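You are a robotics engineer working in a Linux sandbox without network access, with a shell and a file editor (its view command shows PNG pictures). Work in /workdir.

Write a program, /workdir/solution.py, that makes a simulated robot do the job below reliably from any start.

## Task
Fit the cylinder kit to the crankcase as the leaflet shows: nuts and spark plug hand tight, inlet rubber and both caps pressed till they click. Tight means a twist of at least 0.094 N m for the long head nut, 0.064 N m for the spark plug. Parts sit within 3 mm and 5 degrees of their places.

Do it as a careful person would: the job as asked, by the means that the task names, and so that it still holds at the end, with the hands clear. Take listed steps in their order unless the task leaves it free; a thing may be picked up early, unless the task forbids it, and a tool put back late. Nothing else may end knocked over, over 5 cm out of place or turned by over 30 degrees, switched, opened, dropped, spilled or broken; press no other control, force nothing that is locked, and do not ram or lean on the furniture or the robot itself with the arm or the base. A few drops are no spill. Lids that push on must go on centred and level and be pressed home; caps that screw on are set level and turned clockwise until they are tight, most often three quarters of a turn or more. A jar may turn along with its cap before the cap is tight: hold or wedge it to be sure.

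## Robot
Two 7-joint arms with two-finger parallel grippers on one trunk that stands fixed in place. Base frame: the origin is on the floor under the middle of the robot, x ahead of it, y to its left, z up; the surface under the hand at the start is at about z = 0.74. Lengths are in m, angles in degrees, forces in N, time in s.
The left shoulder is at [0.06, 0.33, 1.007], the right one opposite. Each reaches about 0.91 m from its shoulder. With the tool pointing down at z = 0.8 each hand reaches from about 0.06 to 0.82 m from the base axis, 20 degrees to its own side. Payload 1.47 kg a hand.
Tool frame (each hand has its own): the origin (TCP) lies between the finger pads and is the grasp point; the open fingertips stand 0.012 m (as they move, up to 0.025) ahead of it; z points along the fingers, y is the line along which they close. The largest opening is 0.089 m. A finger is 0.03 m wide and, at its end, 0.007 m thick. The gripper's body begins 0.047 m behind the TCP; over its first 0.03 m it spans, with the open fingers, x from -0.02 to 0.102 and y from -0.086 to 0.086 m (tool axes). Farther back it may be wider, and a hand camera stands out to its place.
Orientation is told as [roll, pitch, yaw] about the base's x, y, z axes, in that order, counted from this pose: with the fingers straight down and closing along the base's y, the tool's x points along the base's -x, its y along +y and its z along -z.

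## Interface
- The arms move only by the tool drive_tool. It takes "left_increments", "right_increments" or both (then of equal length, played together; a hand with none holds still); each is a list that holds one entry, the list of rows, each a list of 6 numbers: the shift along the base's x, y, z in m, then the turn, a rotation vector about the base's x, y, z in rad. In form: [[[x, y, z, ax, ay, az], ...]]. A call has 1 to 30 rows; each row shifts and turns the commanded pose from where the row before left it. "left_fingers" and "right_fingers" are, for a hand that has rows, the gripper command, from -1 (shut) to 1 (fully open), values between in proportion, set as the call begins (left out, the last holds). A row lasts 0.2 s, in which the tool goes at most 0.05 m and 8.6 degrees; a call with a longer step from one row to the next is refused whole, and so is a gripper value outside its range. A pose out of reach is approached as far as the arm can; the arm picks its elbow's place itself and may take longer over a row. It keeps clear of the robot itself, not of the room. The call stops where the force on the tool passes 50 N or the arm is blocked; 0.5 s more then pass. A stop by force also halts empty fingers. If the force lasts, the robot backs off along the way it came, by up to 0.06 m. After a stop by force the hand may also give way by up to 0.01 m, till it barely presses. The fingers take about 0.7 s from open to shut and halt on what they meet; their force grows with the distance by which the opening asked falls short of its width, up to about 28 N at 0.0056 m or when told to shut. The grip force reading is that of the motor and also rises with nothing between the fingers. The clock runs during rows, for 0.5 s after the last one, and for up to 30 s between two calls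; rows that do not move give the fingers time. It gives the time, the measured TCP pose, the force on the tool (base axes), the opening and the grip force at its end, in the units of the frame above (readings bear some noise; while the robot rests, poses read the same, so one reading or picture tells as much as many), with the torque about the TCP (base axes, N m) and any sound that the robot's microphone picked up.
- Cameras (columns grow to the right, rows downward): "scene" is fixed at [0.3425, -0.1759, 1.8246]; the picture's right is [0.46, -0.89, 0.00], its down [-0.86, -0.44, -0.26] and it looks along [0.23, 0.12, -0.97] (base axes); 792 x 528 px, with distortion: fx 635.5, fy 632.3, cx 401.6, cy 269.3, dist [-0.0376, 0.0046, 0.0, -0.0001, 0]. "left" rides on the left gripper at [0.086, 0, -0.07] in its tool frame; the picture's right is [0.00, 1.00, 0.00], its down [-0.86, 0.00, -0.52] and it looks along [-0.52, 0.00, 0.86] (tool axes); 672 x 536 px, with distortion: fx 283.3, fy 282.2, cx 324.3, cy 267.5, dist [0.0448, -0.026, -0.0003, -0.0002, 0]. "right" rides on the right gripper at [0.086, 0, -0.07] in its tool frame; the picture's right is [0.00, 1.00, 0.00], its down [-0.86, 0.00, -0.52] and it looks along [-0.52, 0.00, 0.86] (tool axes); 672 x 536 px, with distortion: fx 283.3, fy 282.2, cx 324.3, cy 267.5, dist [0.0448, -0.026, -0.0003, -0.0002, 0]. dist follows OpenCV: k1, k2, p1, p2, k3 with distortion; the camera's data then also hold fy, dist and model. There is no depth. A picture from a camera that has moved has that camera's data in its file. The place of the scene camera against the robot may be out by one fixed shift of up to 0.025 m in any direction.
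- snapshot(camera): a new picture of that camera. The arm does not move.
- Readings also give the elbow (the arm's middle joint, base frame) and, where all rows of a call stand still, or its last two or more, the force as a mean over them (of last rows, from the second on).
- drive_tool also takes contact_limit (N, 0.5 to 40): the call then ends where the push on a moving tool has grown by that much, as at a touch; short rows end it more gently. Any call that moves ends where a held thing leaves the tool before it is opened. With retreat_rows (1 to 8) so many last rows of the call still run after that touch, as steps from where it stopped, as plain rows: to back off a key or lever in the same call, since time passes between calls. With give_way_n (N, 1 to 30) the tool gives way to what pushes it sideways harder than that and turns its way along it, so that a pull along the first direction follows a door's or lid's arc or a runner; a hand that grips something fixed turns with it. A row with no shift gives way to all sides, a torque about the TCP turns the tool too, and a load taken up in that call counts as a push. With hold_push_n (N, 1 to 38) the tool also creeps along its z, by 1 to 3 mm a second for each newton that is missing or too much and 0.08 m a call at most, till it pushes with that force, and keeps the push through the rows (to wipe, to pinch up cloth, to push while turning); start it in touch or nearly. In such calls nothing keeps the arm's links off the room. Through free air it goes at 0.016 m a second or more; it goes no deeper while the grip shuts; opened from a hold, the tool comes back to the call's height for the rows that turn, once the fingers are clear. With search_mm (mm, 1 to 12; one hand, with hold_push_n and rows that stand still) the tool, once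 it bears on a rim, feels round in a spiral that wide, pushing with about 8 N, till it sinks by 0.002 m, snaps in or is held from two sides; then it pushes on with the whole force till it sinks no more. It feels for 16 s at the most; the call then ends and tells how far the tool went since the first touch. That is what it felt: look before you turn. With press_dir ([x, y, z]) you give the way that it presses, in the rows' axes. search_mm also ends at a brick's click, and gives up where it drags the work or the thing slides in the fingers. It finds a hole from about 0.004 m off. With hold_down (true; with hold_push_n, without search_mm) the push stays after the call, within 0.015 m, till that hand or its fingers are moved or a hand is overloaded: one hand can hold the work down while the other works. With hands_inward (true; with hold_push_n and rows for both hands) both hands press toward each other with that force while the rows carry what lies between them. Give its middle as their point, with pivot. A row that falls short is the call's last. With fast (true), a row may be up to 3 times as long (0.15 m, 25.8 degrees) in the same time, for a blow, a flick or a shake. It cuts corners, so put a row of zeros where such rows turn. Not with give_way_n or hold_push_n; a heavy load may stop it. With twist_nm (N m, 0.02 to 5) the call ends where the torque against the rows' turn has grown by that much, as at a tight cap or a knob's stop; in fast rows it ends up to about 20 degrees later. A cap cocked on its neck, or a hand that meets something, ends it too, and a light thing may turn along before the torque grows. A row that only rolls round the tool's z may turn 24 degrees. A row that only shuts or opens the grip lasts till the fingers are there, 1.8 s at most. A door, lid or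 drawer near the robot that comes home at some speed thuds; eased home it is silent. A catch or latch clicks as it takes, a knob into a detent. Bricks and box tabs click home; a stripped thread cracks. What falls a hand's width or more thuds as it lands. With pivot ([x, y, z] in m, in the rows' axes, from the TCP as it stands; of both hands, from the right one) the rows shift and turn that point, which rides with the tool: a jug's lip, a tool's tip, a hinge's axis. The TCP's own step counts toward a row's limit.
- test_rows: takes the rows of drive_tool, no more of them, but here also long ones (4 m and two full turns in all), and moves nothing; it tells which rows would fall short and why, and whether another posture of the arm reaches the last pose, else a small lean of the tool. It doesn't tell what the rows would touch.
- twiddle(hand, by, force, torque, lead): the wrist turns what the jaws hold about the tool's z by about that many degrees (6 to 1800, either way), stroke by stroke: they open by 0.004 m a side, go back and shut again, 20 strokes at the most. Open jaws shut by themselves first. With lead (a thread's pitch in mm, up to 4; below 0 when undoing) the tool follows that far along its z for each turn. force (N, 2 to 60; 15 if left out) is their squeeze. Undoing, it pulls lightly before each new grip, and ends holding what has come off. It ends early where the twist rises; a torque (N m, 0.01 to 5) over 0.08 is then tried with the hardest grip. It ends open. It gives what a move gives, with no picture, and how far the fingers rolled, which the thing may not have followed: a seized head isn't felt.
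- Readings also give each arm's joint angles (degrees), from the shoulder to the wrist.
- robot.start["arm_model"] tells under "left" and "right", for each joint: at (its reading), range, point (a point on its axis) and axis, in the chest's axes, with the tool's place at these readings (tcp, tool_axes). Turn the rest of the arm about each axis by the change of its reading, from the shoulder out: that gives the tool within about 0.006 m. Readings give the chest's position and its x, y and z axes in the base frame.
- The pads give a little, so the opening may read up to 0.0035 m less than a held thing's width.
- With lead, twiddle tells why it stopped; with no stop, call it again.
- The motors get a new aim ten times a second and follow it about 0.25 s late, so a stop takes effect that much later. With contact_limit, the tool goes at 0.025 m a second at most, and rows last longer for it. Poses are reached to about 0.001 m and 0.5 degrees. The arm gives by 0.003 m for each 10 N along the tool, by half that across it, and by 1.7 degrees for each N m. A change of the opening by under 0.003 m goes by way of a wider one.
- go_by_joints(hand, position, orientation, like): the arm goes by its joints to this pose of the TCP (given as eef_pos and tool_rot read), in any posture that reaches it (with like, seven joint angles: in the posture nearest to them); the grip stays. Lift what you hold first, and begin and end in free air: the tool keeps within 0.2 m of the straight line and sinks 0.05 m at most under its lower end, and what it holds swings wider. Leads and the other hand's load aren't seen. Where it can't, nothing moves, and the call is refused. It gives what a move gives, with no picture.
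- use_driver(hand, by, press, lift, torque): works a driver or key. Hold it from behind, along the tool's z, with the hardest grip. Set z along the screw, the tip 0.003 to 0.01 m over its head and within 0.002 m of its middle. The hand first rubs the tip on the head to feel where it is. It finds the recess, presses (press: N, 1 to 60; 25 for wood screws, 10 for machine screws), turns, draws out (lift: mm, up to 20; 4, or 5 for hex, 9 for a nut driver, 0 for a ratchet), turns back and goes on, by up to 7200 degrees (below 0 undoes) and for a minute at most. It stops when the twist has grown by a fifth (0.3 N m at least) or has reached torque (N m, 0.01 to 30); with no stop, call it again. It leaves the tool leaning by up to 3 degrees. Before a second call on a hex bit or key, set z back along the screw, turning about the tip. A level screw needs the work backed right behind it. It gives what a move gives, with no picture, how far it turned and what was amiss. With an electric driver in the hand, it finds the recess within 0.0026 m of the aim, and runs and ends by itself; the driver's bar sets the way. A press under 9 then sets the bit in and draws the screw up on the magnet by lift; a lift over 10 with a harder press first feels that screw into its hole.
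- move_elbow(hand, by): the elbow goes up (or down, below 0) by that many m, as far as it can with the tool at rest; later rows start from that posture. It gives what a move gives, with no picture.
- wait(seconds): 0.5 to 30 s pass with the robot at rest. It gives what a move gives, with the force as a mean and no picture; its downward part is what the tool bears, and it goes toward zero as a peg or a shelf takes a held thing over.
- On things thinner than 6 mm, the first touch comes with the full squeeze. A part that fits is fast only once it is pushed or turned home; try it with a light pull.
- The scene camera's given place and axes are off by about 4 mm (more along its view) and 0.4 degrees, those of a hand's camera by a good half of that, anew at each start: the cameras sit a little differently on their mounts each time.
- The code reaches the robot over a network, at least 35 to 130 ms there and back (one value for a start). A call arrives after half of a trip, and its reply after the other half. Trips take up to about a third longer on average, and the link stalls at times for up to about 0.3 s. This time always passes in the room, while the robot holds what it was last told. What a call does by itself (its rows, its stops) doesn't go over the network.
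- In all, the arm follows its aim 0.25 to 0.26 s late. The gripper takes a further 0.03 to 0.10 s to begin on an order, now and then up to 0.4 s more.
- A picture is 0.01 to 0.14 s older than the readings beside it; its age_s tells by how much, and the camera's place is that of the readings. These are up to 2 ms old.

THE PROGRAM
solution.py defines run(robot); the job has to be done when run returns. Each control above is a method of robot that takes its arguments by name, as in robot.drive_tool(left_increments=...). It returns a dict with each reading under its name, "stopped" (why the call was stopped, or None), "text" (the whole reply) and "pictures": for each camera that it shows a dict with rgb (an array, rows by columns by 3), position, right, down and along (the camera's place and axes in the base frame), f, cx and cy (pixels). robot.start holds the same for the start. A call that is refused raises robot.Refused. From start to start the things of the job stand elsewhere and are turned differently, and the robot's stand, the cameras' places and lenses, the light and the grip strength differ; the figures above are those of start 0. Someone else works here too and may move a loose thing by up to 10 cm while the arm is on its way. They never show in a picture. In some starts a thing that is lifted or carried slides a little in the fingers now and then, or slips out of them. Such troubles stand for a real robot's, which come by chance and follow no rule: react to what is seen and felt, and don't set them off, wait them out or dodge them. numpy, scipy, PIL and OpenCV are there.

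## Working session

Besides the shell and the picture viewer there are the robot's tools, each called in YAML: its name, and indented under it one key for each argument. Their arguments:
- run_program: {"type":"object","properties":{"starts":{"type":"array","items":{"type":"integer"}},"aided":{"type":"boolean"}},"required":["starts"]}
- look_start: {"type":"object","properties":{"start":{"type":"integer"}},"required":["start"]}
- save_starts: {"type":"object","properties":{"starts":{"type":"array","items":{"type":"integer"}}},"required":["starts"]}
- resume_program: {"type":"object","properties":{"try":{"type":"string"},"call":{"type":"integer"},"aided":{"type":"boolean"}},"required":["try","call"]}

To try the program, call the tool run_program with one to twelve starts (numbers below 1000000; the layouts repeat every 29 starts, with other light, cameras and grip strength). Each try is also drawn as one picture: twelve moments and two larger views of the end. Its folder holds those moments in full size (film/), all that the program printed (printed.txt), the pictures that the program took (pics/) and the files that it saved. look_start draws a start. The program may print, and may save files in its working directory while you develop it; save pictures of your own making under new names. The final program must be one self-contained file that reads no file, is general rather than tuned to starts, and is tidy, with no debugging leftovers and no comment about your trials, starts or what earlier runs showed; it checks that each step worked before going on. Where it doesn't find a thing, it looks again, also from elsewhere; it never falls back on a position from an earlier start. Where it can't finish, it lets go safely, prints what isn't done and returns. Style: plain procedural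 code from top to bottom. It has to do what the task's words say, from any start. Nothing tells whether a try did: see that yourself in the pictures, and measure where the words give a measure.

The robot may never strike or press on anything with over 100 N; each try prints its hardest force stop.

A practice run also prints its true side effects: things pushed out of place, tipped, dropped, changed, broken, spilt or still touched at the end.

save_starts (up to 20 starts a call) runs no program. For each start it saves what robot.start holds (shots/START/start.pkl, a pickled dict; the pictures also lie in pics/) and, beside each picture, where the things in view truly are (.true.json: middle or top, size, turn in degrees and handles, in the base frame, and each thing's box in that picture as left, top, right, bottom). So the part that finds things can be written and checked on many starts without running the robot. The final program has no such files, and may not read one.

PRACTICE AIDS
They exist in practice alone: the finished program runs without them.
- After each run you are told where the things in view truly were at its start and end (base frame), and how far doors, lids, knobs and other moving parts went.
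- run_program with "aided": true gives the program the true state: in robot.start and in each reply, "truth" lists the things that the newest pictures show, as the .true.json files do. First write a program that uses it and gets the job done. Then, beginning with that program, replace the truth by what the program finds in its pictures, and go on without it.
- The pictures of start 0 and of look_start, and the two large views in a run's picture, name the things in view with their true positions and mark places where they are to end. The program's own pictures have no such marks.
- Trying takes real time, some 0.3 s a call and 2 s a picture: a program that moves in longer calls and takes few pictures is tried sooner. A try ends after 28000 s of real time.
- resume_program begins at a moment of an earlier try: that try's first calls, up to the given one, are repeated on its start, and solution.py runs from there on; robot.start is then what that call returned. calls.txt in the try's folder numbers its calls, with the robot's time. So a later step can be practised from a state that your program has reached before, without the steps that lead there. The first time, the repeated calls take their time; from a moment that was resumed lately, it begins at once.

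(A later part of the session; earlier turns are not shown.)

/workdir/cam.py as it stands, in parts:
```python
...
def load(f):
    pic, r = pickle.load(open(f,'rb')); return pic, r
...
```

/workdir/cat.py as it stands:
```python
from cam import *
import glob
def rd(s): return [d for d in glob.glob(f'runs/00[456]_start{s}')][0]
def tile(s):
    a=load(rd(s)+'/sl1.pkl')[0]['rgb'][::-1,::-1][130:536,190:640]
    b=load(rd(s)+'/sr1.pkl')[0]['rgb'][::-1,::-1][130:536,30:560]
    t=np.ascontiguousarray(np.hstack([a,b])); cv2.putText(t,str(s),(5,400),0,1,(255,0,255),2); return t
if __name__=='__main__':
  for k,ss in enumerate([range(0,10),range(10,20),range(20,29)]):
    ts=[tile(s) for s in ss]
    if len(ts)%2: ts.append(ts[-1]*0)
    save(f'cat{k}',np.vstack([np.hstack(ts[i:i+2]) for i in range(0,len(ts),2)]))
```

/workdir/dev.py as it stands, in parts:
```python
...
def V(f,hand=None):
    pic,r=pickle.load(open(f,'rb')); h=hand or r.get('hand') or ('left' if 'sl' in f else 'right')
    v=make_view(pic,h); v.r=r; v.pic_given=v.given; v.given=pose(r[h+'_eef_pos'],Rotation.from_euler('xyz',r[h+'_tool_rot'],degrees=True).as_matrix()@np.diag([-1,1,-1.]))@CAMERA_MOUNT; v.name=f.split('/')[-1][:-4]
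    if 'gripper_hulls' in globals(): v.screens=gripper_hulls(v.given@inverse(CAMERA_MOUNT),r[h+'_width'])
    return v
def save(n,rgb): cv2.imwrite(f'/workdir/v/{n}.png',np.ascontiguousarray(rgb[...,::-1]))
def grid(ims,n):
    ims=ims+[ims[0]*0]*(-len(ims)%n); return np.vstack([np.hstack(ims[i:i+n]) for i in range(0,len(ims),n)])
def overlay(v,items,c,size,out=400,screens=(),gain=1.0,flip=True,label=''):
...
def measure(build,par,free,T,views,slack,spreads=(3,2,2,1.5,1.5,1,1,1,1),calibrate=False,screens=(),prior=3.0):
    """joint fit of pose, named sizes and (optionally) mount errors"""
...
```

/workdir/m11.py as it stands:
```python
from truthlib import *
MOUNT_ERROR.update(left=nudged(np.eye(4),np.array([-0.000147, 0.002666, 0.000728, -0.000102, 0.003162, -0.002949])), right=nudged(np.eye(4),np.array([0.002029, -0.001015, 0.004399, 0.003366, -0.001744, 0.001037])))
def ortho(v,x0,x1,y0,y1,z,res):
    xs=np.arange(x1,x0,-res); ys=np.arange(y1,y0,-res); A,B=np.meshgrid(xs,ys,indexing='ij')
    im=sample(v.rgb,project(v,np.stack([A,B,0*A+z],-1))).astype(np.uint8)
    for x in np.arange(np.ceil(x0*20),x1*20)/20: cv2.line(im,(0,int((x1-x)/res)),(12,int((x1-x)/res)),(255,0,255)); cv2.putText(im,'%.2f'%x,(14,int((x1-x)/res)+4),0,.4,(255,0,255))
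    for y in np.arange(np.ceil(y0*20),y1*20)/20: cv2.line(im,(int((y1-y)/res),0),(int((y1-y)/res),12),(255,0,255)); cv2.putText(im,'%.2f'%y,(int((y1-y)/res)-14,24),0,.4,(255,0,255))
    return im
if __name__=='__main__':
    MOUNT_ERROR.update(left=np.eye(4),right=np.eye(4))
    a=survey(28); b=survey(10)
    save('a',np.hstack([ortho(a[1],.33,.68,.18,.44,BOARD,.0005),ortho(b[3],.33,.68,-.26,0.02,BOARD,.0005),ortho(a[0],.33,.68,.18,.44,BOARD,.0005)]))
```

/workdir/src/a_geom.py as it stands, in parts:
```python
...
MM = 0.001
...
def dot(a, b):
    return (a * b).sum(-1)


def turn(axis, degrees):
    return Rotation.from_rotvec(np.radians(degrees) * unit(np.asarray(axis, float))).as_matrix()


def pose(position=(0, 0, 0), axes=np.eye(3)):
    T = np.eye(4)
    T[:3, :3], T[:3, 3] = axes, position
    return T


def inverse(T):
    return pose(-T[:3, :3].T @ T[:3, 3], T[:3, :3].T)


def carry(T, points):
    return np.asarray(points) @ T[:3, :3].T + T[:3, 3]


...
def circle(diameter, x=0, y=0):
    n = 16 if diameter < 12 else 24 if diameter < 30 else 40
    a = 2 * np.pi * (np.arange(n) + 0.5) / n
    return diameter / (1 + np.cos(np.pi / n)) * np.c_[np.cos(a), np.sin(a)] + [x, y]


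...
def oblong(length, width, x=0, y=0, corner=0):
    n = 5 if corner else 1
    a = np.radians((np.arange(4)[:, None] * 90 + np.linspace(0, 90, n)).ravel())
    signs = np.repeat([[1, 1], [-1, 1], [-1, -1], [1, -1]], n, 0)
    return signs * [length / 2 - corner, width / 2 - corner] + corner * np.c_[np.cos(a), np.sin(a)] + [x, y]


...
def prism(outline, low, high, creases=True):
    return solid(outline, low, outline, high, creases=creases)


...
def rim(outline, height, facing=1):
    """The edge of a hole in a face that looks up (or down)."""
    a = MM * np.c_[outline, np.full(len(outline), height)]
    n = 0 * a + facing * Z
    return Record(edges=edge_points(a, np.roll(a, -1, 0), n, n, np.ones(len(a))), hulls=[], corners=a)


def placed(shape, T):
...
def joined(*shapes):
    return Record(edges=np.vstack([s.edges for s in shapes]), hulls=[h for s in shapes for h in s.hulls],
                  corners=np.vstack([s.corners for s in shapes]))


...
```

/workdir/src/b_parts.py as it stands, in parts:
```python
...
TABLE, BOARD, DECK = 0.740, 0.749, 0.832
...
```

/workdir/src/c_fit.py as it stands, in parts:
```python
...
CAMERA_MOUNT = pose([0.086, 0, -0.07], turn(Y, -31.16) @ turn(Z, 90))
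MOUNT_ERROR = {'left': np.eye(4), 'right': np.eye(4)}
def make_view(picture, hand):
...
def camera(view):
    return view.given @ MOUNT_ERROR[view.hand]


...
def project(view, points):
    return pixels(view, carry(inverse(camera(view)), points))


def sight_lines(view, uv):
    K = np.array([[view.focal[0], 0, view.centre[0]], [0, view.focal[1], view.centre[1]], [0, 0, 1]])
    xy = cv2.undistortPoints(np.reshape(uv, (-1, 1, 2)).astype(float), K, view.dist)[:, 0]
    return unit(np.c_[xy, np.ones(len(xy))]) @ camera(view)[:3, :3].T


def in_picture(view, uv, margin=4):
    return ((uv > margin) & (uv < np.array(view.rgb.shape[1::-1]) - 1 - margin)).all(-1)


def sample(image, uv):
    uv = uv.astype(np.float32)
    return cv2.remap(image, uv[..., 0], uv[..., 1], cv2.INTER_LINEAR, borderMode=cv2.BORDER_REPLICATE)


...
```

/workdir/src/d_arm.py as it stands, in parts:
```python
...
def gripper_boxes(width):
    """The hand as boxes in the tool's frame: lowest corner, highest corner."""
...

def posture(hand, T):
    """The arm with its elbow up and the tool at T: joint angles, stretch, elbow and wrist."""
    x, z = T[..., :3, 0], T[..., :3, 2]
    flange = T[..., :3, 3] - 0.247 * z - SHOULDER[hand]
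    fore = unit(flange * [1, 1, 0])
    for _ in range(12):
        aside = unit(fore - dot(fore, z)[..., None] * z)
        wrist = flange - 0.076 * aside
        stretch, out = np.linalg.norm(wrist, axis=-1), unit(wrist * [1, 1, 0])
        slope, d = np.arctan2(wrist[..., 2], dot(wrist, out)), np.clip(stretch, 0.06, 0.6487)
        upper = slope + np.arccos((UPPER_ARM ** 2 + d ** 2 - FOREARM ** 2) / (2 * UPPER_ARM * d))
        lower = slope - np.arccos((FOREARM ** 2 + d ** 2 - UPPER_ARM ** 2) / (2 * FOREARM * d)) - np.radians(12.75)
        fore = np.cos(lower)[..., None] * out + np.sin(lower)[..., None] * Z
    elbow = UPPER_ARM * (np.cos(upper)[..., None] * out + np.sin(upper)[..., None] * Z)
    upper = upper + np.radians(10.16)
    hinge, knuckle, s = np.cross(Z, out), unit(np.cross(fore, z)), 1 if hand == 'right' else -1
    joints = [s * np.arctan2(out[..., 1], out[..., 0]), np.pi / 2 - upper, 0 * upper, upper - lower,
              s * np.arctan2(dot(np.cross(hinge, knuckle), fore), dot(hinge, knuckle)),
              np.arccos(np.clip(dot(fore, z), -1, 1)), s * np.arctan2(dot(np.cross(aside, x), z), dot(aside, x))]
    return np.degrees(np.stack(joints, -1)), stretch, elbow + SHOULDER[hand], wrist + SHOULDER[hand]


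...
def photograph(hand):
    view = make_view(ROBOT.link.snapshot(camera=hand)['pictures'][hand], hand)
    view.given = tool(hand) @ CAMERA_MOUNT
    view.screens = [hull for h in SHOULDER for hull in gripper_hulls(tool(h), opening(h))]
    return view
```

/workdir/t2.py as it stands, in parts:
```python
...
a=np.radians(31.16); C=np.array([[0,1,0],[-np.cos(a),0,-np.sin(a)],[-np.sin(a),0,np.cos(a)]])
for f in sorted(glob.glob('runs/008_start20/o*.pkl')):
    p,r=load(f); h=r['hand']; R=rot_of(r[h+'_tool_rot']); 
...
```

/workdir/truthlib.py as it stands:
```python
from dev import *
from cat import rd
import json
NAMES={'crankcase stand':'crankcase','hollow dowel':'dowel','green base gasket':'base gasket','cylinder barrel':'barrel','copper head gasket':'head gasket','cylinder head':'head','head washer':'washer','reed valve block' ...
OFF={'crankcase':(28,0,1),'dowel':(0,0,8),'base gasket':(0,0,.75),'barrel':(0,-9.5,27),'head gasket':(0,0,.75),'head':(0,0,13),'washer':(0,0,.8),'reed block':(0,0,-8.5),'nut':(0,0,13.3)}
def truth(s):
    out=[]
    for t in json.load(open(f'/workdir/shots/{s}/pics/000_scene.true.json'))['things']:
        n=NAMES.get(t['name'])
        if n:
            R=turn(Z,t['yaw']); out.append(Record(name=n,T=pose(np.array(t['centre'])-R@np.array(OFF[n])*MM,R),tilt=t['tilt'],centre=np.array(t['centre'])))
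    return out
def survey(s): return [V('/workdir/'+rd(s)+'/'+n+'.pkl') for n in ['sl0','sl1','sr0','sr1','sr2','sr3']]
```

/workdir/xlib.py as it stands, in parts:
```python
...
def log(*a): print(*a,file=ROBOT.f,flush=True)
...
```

View /workdir/v/a.png

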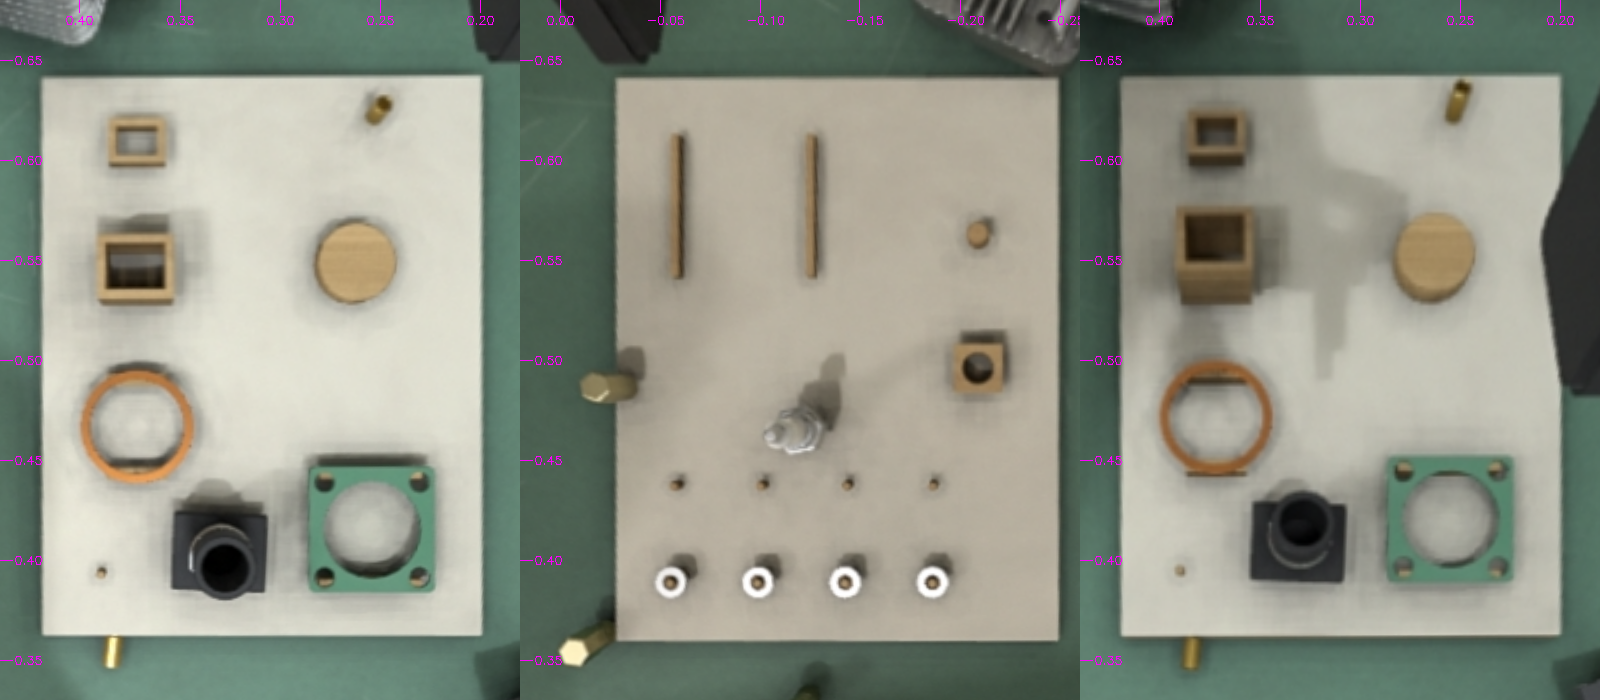

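```bash
cd /workdir && cat > m12.py <<'EOF'
from m11 import *
def left(p): return joined(prism(oblong(p.L,p.W),-9,0),prism(oblong(p.a1,p.a2,p.ax,p.ay),0,p.ah),prism(oblong(p.b1,p.b2,p.bx,p.by),0,p.bh),rim(oblong(p.b3,p.b4,p.bx,p.by),p.bh),prism(circle(p.cd,p.cx,p.cy),0,p.ch),
    prism(circle(p.dd,p.dx,p.dy),0,p.dh),prism(circle(p.dd,p.dx,p.dy2),0,p.dh))
def right(p): return joined(prism(oblong(p.L,p.W),-9,0),prism(oblong(p.a1,p.a2,p.ax,p.ay),0,p.ah),prism(oblong(p.a1,p.a2,p.ax,p.ay2),0,p.ah),prism(oblong(p.b1,p.b1,p.bx,p.by),0,p.bh),prism(circle(p.cd,p.cx,p.cy),0,p.ch),
    *[prism(circle(p.dd,p.dx,p.dy-42*k),0,p.dh) for k in range(4)],*[prism(circle(p.ed,p.ex,p.dy-42*k),9.6,p.eh) for k in range(4)])
pl=dict(L=280,W=220,a1=23,a2=27,ax=104,ay=62,ah=8,b1=28,b2=34,b3=21,b4=27,bx=44,by=62,bh=25,cd=38,cx=45,cy=-46,ch=10,dd=4.5,dx=-108,dy=79,dy2=45,dh=6)
pr=dict(L=280,W=220,a1=70,a2=5,ax=75,ay=80,ay2=13,ah=6,b1=24,bx=-5,by=-70,bh=13,cd=10,cx=60,cy=-70,ch=12,dd=4.5,dx=-62,dy=79,dh=5,ed=5,ex=-106,eh=12)
ims=[]
for s,b,p,T,pat in [(20,left,pl,pose([.492,.258,BOARD],turn(Z,1)),'left'),(20,right,pr,pose([.501,-.239,BOARD]),'right')]:
    vs=[v for v in survey(s)+[V(f) for f in sorted(glob.glob('runs/009_start20/[a-z]*[0-9].pkl')+glob.glob('runs/010_start20/*[0-9].pkl'))] if v.hand==pat]
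    print(len(vs))
    p,T=measure(b,p,list(p),T,vs,(5,5,1,.2,.2,2),(5,4,3,3,2,2,1.5,1.5,1,1))
    sc=[np.sum(in_picture(v,project(v,carry(T,b(Record(**p)).corners)))) for v in vs]
    for i in ([0,1,3,8] if pat=='left' else [0,1,5,9]): ims.append(overlay(vs[i],[(b(Record(**p)),T)],T[:3,3],0.3,480,gain=1.2))
save('a',grid(ims,4))
EOF
python3 m12.py
python3 - <<'EOF'
import sys; sys.path.insert(0,'/workdir')
from truthlib import *
ims=[]
for s in (0,3,6,9,14,19,22,26):
    im=cv2.imread(f'/workdir/shots/{s}/pics/000_scene.png')[...,::-1]; ims.append(cv2.resize(im,None,fx=.62,fy=.62,interpolation=cv2.INTER_AREA))
save('b',grid(ims,4))
EOF
```

```text
28
score 0.570 rms 0.564 pos [492.1 260.2 748.9] yaw 0.8 tilt 0.0 L=279.41 W=219.84 a1=21.67 a2=27.88(±0.2) ax=104.95 ay=61.82 ah=7.81 b1=25.44 b2=35.74 b3=25.41 b4=27.68 bx=42.03 by=61.88 bh=26.22 cd=37.73 cx=44.77 cy=-45.04 ch=9.90 dd=0.09 dx=-109.14 dy=78.21(±0.2) dy2=39.89(±0.2) dh=4.45(±0.2)
26
score 0.589 rms 0.562 pos [ 503.2 -237.9  749. ] yaw 0.0 tilt 0.0 L=279.56 W=219.76 a1=69.59(±0.3) a2=3.61 ax=74.82 ay=78.07 ay2=11.65 ah=5.96 b1=22.90 bx=-5.03 by=-70.08 bh=13.83 cd=10.40 cx=59.76 cy=-70.15 ch=11.96 dd=4.25 dx=-61.89 dy=77.91 dh=6.75 ed=7.11 ex=-108.01 eh=9.95
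```

View /workdir/v/a.png

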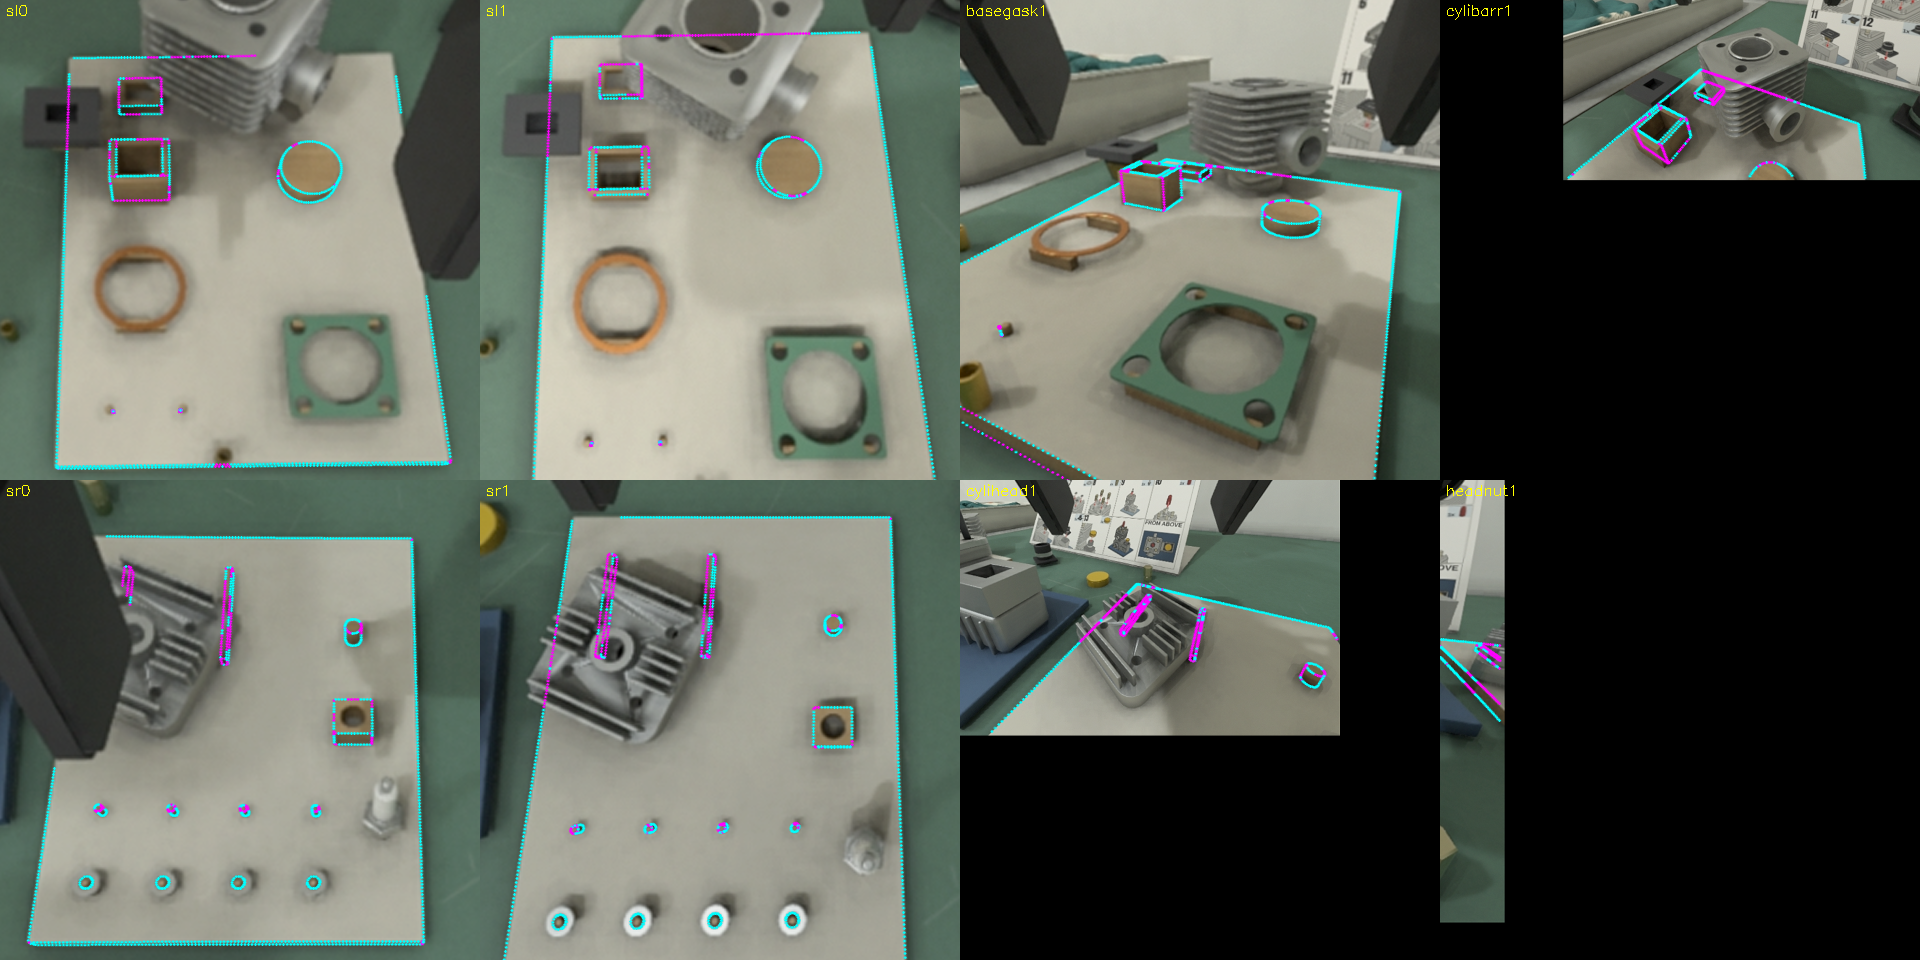

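View /workdir/v/b.png

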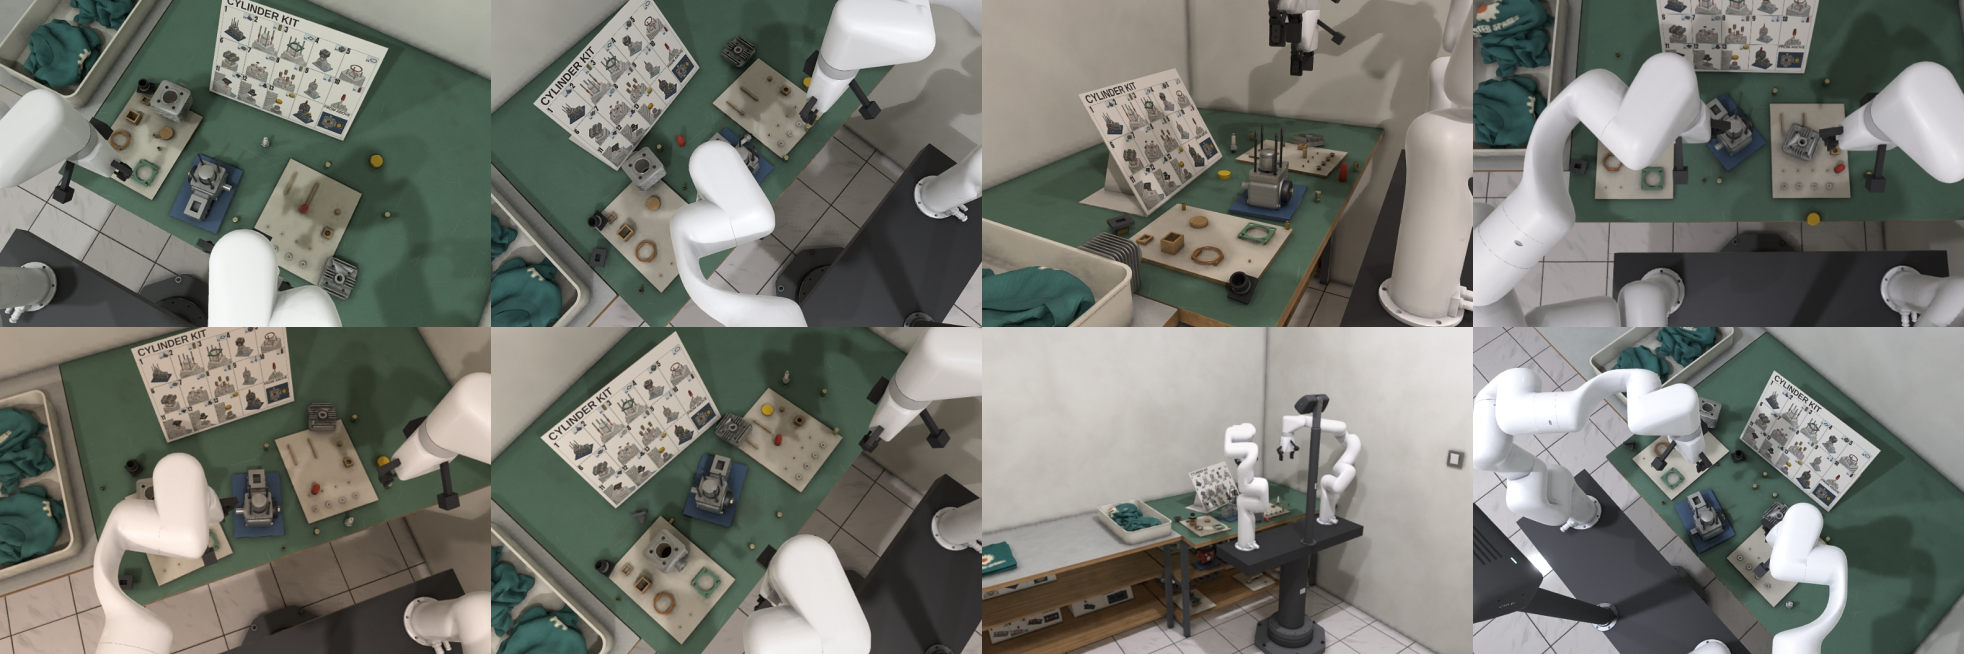

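```bash
cd /workdir && cat > m13.py <<'EOF'
from m11 import *
def onplane(v,uv,z):
    d=sight_lines(v,np.array(uv,float)); e=camera(v)[:3,3]; return e+d*((z-e[2])/d[:,2])[:,None]
MOUNT_ERROR['scene']=np.eye(4)
st=pickle.load(open('shots/0/start.pkl','rb')); sv=make_view(st['pictures']['scene'],'scene')
print(onplane(sv,[(339,147),(555,227)],TABLE), [onplane(sv,[(626,77)],z) for z in (.9,.95,1.0)])
def leaf(p): return placed(prism(oblong(3,p.W,1.5),p.z0,p.H),pose(axes=turn(Y,p.lean)))
vs=[v for v in survey(20)+[V(f) for f in sorted(glob.glob('runs/009_start20/[a-z]*[0-9].pkl')+glob.glob('runs/008_start20/o*.pkl')+glob.glob('runs/019_start20/end*.pkl'))]]
save('b',np.hstack([ortho(vs[1],.55,.95,-.1,.65,TABLE,.001),ortho(vs[4],.55,.95,-.4,.35,TABLE,.001)]))
ims=[]
for v in vs:
    if v.name in('basegask1','cylibarr1','valvbloc1','valvbloc2','holldowe1','holldowe2'): im=v.rgb[::-1,::-1].astype(np.uint8).copy(); cv2.putText(im,v.name,(5,15),0,.6,(255,0,255)); ims.append(im)
save('a',grid(ims,3))
EOF
python3 m13.py
```

```text
[[ 0.7591  0.17    0.74  ]
 [ 0.7986 -0.2524  0.74  ]] [array([[ 1.0276, -0.241 ,  0.9   ]]), array([[ 0.9905, -0.2375,  0.95  ]]), array([[ 0.9535, -0.2339,  1.    ]])]
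```

View /workdir/v/b.png

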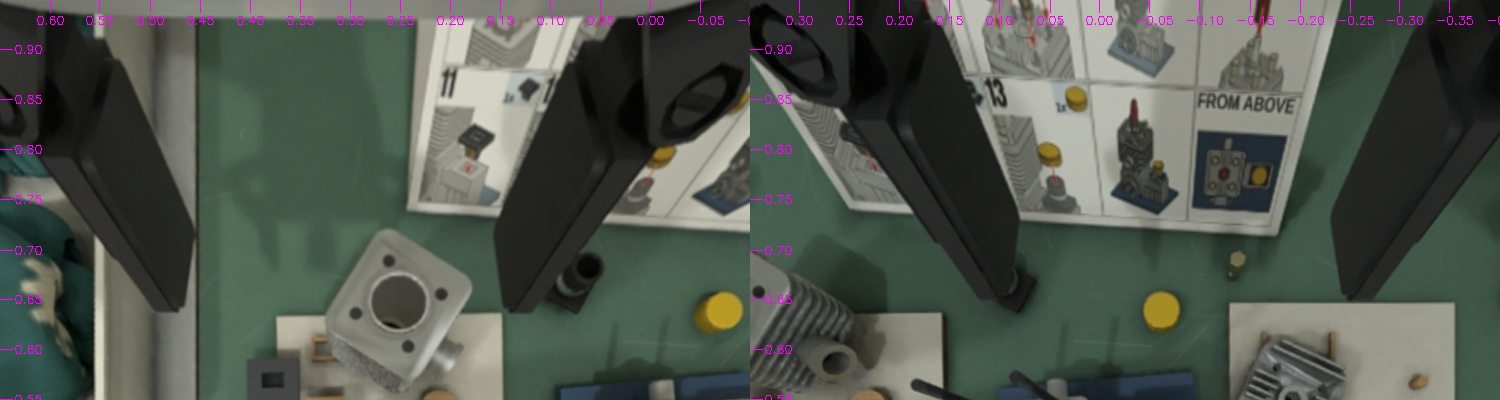

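```bash
cd /workdir && cat >> m13.py <<'EOF'
T=pose([.7275,.0325,TABLE],turn(Z,-3.4)); best=[]
for lean in (25,30,35,40):
  for H in (300,):
    p,T2=measure(leaf,dict(W=424,H=H,lean=lean,z0=2),['W','H','lean'],T,vs,(5,5,.2,.2,.2,2),(8,6,5,4,3,2,2,1.5),prior=5)
sv2=[v for v in vs if v.name in('basegask1','cylibarr1','end0','sl1')]
print([v.name for v in sv2])
MOUNT_ERROR['scene']=np.eye(4)
st=pickle.load(open('shots/20/start.pkl','rb')); sv=make_view(st['pictures']['scene'],'scene')
ims=[]
for v in sv2+[sv]:
    im=np.ascontiguousarray(v.rgb.astype(np.uint8)[:528,:672])
    for lean,c in((25,(255,0,0)),(30,(0,255,0)),(35,(0,0,255))):
        for q in project(v,carry(T,leaf(Record(W=424,H=300,lean=lean,z0=2)).edges[::6,:3])): cv2.circle(im,tuple(q.astype(int)),1,c,-1)
    for z,y,c in((.82,.5,(255,0,255)),(.86,.5,(0,255,255)),(.74,.45,(255,255,0))):
        for q in project(v,np.c_[np.linspace(.45,1.1,40),np.full(40,y),np.full(40,z)]): cv2.circle(im,tuple(q.astype(int)),1,c,-1)
    ims.append(im if v is sv else im[::-1,::-1])
save('a',grid(ims,3))
EOF
python3 m13.py
```

```text
[[ 0.7591  0.17    0.74  ]
 [ 0.7986 -0.2524  0.74  ]] [array([[ 1.0276, -0.241 ,  0.9   ]]), array([[ 0.9905, -0.2375,  0.95  ]]), array([[ 0.9535, -0.2339,  1.    ]])]
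score 0.772 rms 0.584 pos [722.2  34.7 743.5] yaw -3.4 tilt 0.0 W=419.99 H=302.54(±0.2) lean=29.95(±0.2)
score 0.772 rms 0.583 pos [722.2  34.7 743.5] yaw -3.4 tilt 0.0 W=420.00 H=302.54(±0.2) lean=29.96(±0.2)
score 0.747 rms 0.618 pos [722.3  34.7 743.5] yaw -3.4 tilt 0.0 W=420.00 H=272.86(±0.2) lean=29.95(±0.2)
score 0.639 rms 0.832 pos [722.4  32.5 743.2] yaw -3.9 tilt 0.5 W=416.19 H=281.86(±0.3) lean=33.37(±0.2)
['sl1', 'basegask1', 'cylibarr1', 'end0']
```

View /workdir/v/a.png

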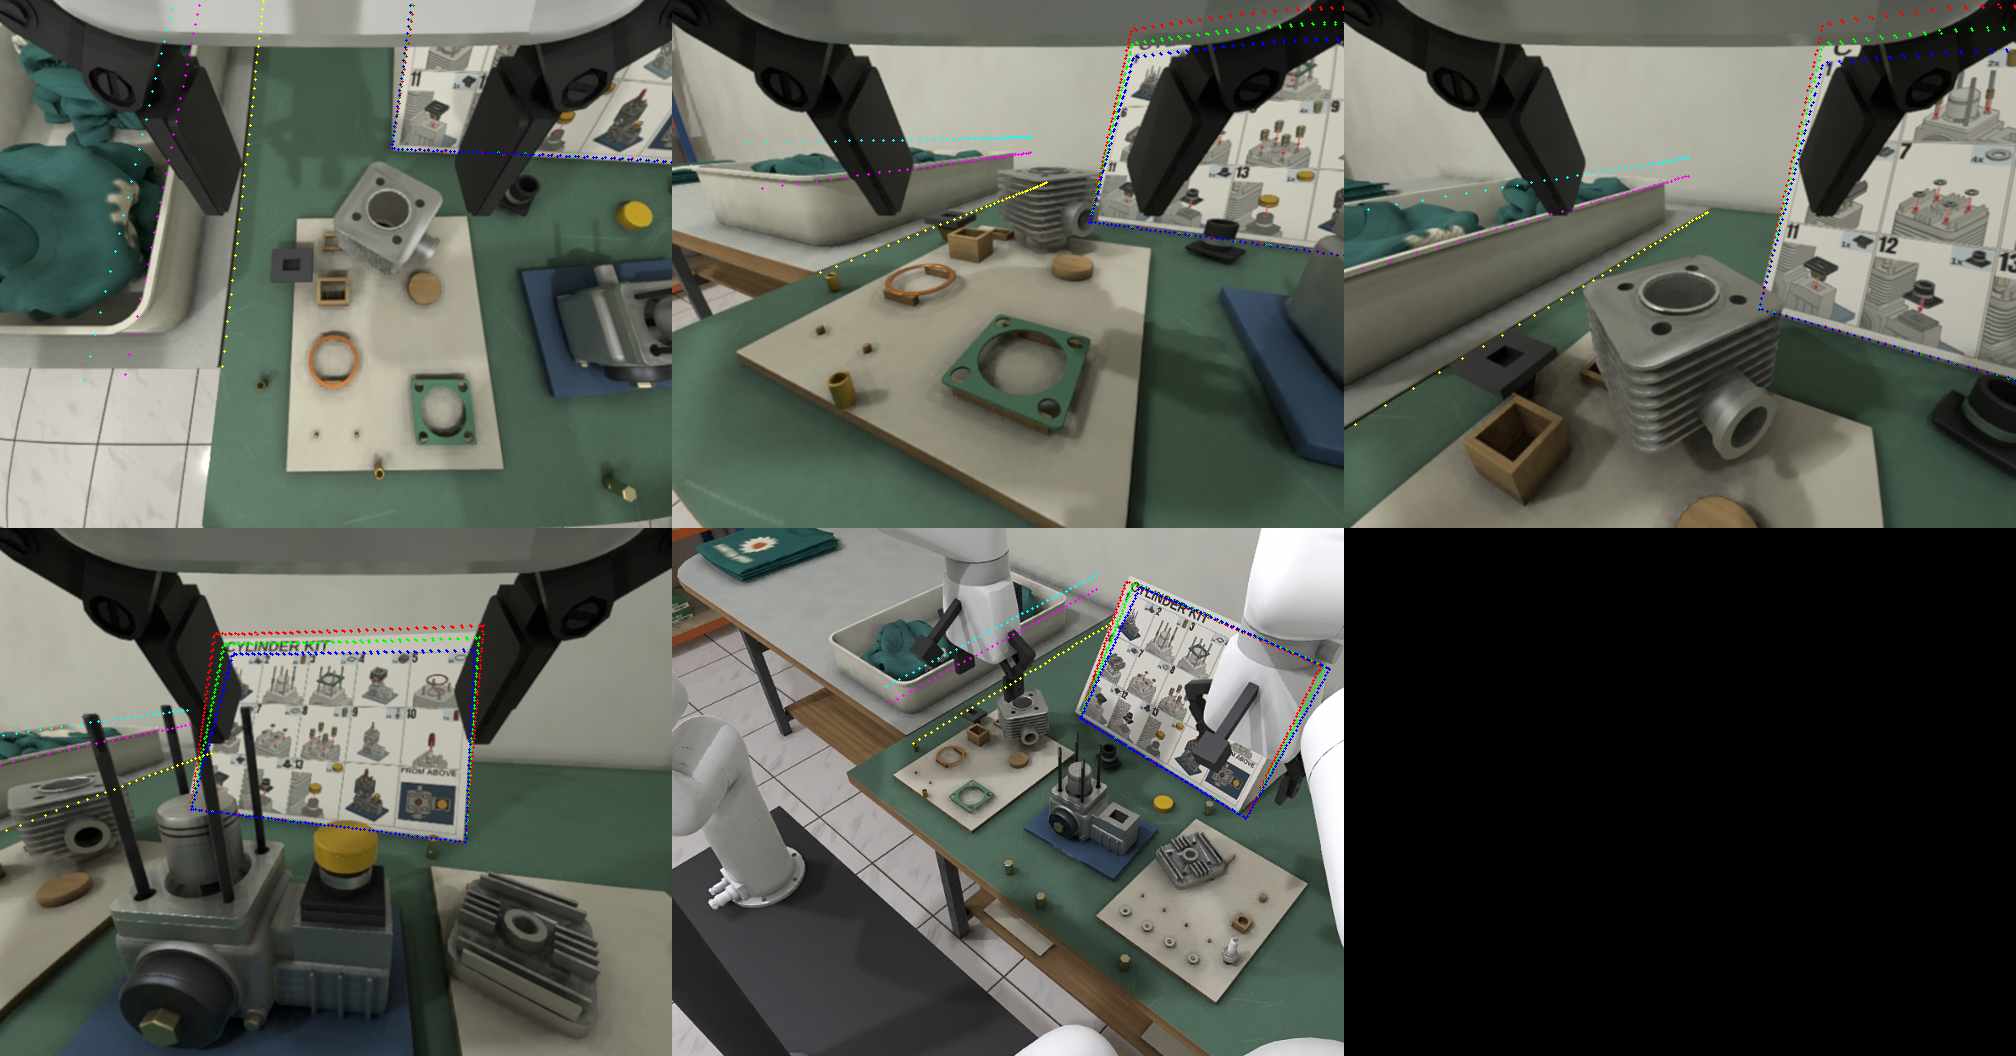

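```bash
cd /workdir
cat > src/e_find.py <<'EOF'
# ---------------------------------------------------------------- finding things

# Ranges of log(red/green), log(blue/green) and log(green), counted from the colour of the table.
COLOURS = {
    'green': (-0.07, 0.10, -0.10, 0.09, -9, 9), 'blue': (-0.2, 0.17, 0.22, 9, -9, 9),
    'mint': (-0.25, -0.05, -0.14, 0.0, -0.2, 9), 'copper': (0.47, 0.85, -0.6, -0.08, -9, 9),
    'brass': (0.03, 0.62, -1.5, -0.27, -9, 9), 'zinc': (-0.03, 0.43, -0.48, -0.08, -9, 9),
    'red': (0.85, 9, -9, 9, -9, 9), 'yellow': (0.3, 0.85, -9, -0.7, -0.3, 9),
    'black': (0.14, 0.40, 0.03, 0.32, -9, -0.1), 'grey': (0.14, 0.43, -0.08, 0.26, -9, 9)}
TINTS = {'left': 0, 'right': 0}
CELL = 3 * MM
GRID = np.stack(np.meshgrid(np.arange(0.15, 1.05, CELL), np.arange(-0.85, 0.75, CELL), indexing='ij'), -1)


def prepare(view):
    """Adds to the view its colours, counted from that of the table, and the run of its edges."""
    r, g, b = np.moveaxis(np.log(cv2.GaussianBlur(view.rgb, (0, 0), 0.8) + 3), -1, 0)
    covered = np.zeros(g.shape, np.uint8)
    for corners in view.gripper:
        outline = cv2.convexHull(project(view, corners).clip(-2000, 2000).astype(np.int32))
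        cv2.fillConvexPoly(covered, outline, 1)
    view.free = 1 - covered.astype(np.float32)
    u, w, picked = r - g, b - g, (covered == 0) & (g > 3.5)
    TINTS[view.hand] += np.histogram2d(u[picked][::7], w[picked][::7], 100, [[-0.6, 0.4]] * 2)[0]
    counts = np.sqrt(cv2.GaussianBlur(TINTS[view.hand], (0, 0), 1.5))
    table_and_board = counts[:55, :65] + 0.5 * counts[28:83, 7:72]
    u0, w0 = -0.595 + 0.01 * np.array(np.unravel_index(table_and_board.argmax(), table_and_board.shape))
    view.tones = np.dstack([u - u0, w - w0, g - 4.6]).astype(np.float32)
    gx, gy = view.slopes
    run = np.dstack([dot(gx, gx) - dot(gy, gy), 2 * dot(gx, gy)])
    size = np.hypot(run[..., 0], run[..., 1])
    view.busy = size / (size + 0.05 ** 2)
    view.run = cv2.GaussianBlur(run * (view.free / (size + 0.05 ** 2))[..., None], (0, 0), 1.5)
    return view


def coloured(view, colour):
    if colour == 'steel':
        return coloured(view, 'grey') * view.busy
    limits = np.array(COLOURS[colour], float)
    return cv2.inRange(view.tones, limits[::2], limits[1::2]) / np.float32(255)


def ground_plan(views, colour, height):
    """For each cell of GRID, the share of the views that see that colour there, at that height."""
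    rough = GRID[::10, ::10]
    index = np.stack(np.indices(GRID.shape[:2])[::-1], -1) / 10
    total = 0
    for view in views:
        uv = sample(project(view, np.dstack([rough, np.full(rough.shape[:2], height)])).astype(np.float32), index)
        layers = np.dstack([coloured(view, colour) * view.free, view.free])
        total = total + cv2.remap(layers, uv, None, cv2.INTER_LINEAR)
    return total[..., 0] / (total[..., 1] + 0.3)
EOF
python3 - <<'EOF'
import re
p='/workdir/src/d_arm.py'; s=open(p).read()
s=s.replace('''def posture(hand, T):''','''def box_corners(boxes):
    return boxes[:, np.indices((2, 2, 2)).reshape(3, 8).T, range(3)]


def posture(hand, T):''')
open(p,'w').write(s)
p='/workdir/dev.py'; s=open(p).read()
s=s.replace("    return v\ndef save","    v.gripper=carry(v.given@inverse(CAMERA_MOUNT),box_corners(gripper_boxes(r[h+'_width'])[:-1]))\n    return v\ndef save")
open(p,'w').write(s)
EOF
cat > c2.py <<'EOF'
from truthlib import *
rows=[]
for s in map(int,sys.argv[1:]):
    TINTS.update(left=0,right=0); t=time.time(); vs=[prepare(v) for v in survey(s)]; t1=time.time()
    P=lambda c,z: ground_plan(vs,c,z)[::-1,::-1]
    a=np.dstack([P('grey',BOARD),P('green',TABLE),P('blue',.752)]); b=np.dstack([P('brass',.752),P('zinc',.757),P('black',.765)]); c=np.dstack([P('copper',.758)+P('red',.757),P('mint',.758)+P('yellow',.752),0*a[...,0]])+P('steel',.765)[...,None]
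    print(t1-t,time.time()-t1)
    rows.append((np.clip(np.hstack([a,b,c]),0,1)*255).astype(np.uint8))
save('a',cv2.resize(np.vstack(rows),None,fx=1.25,fy=1.25)); v=vs[3]; save('b',(v.rgb*(0.5+0.5*v.free[...,None])).astype(np.uint8)[::-1,::-1])
EOF
python3 c2.py 7 14 12 22
```

```text
0.3149895668029785 0.22501087188720703
0.3083770275115967 0.22358179092407227
0.24786376953125 0.21448493003845215
0.2463061809539795 0.20911693572998047
```

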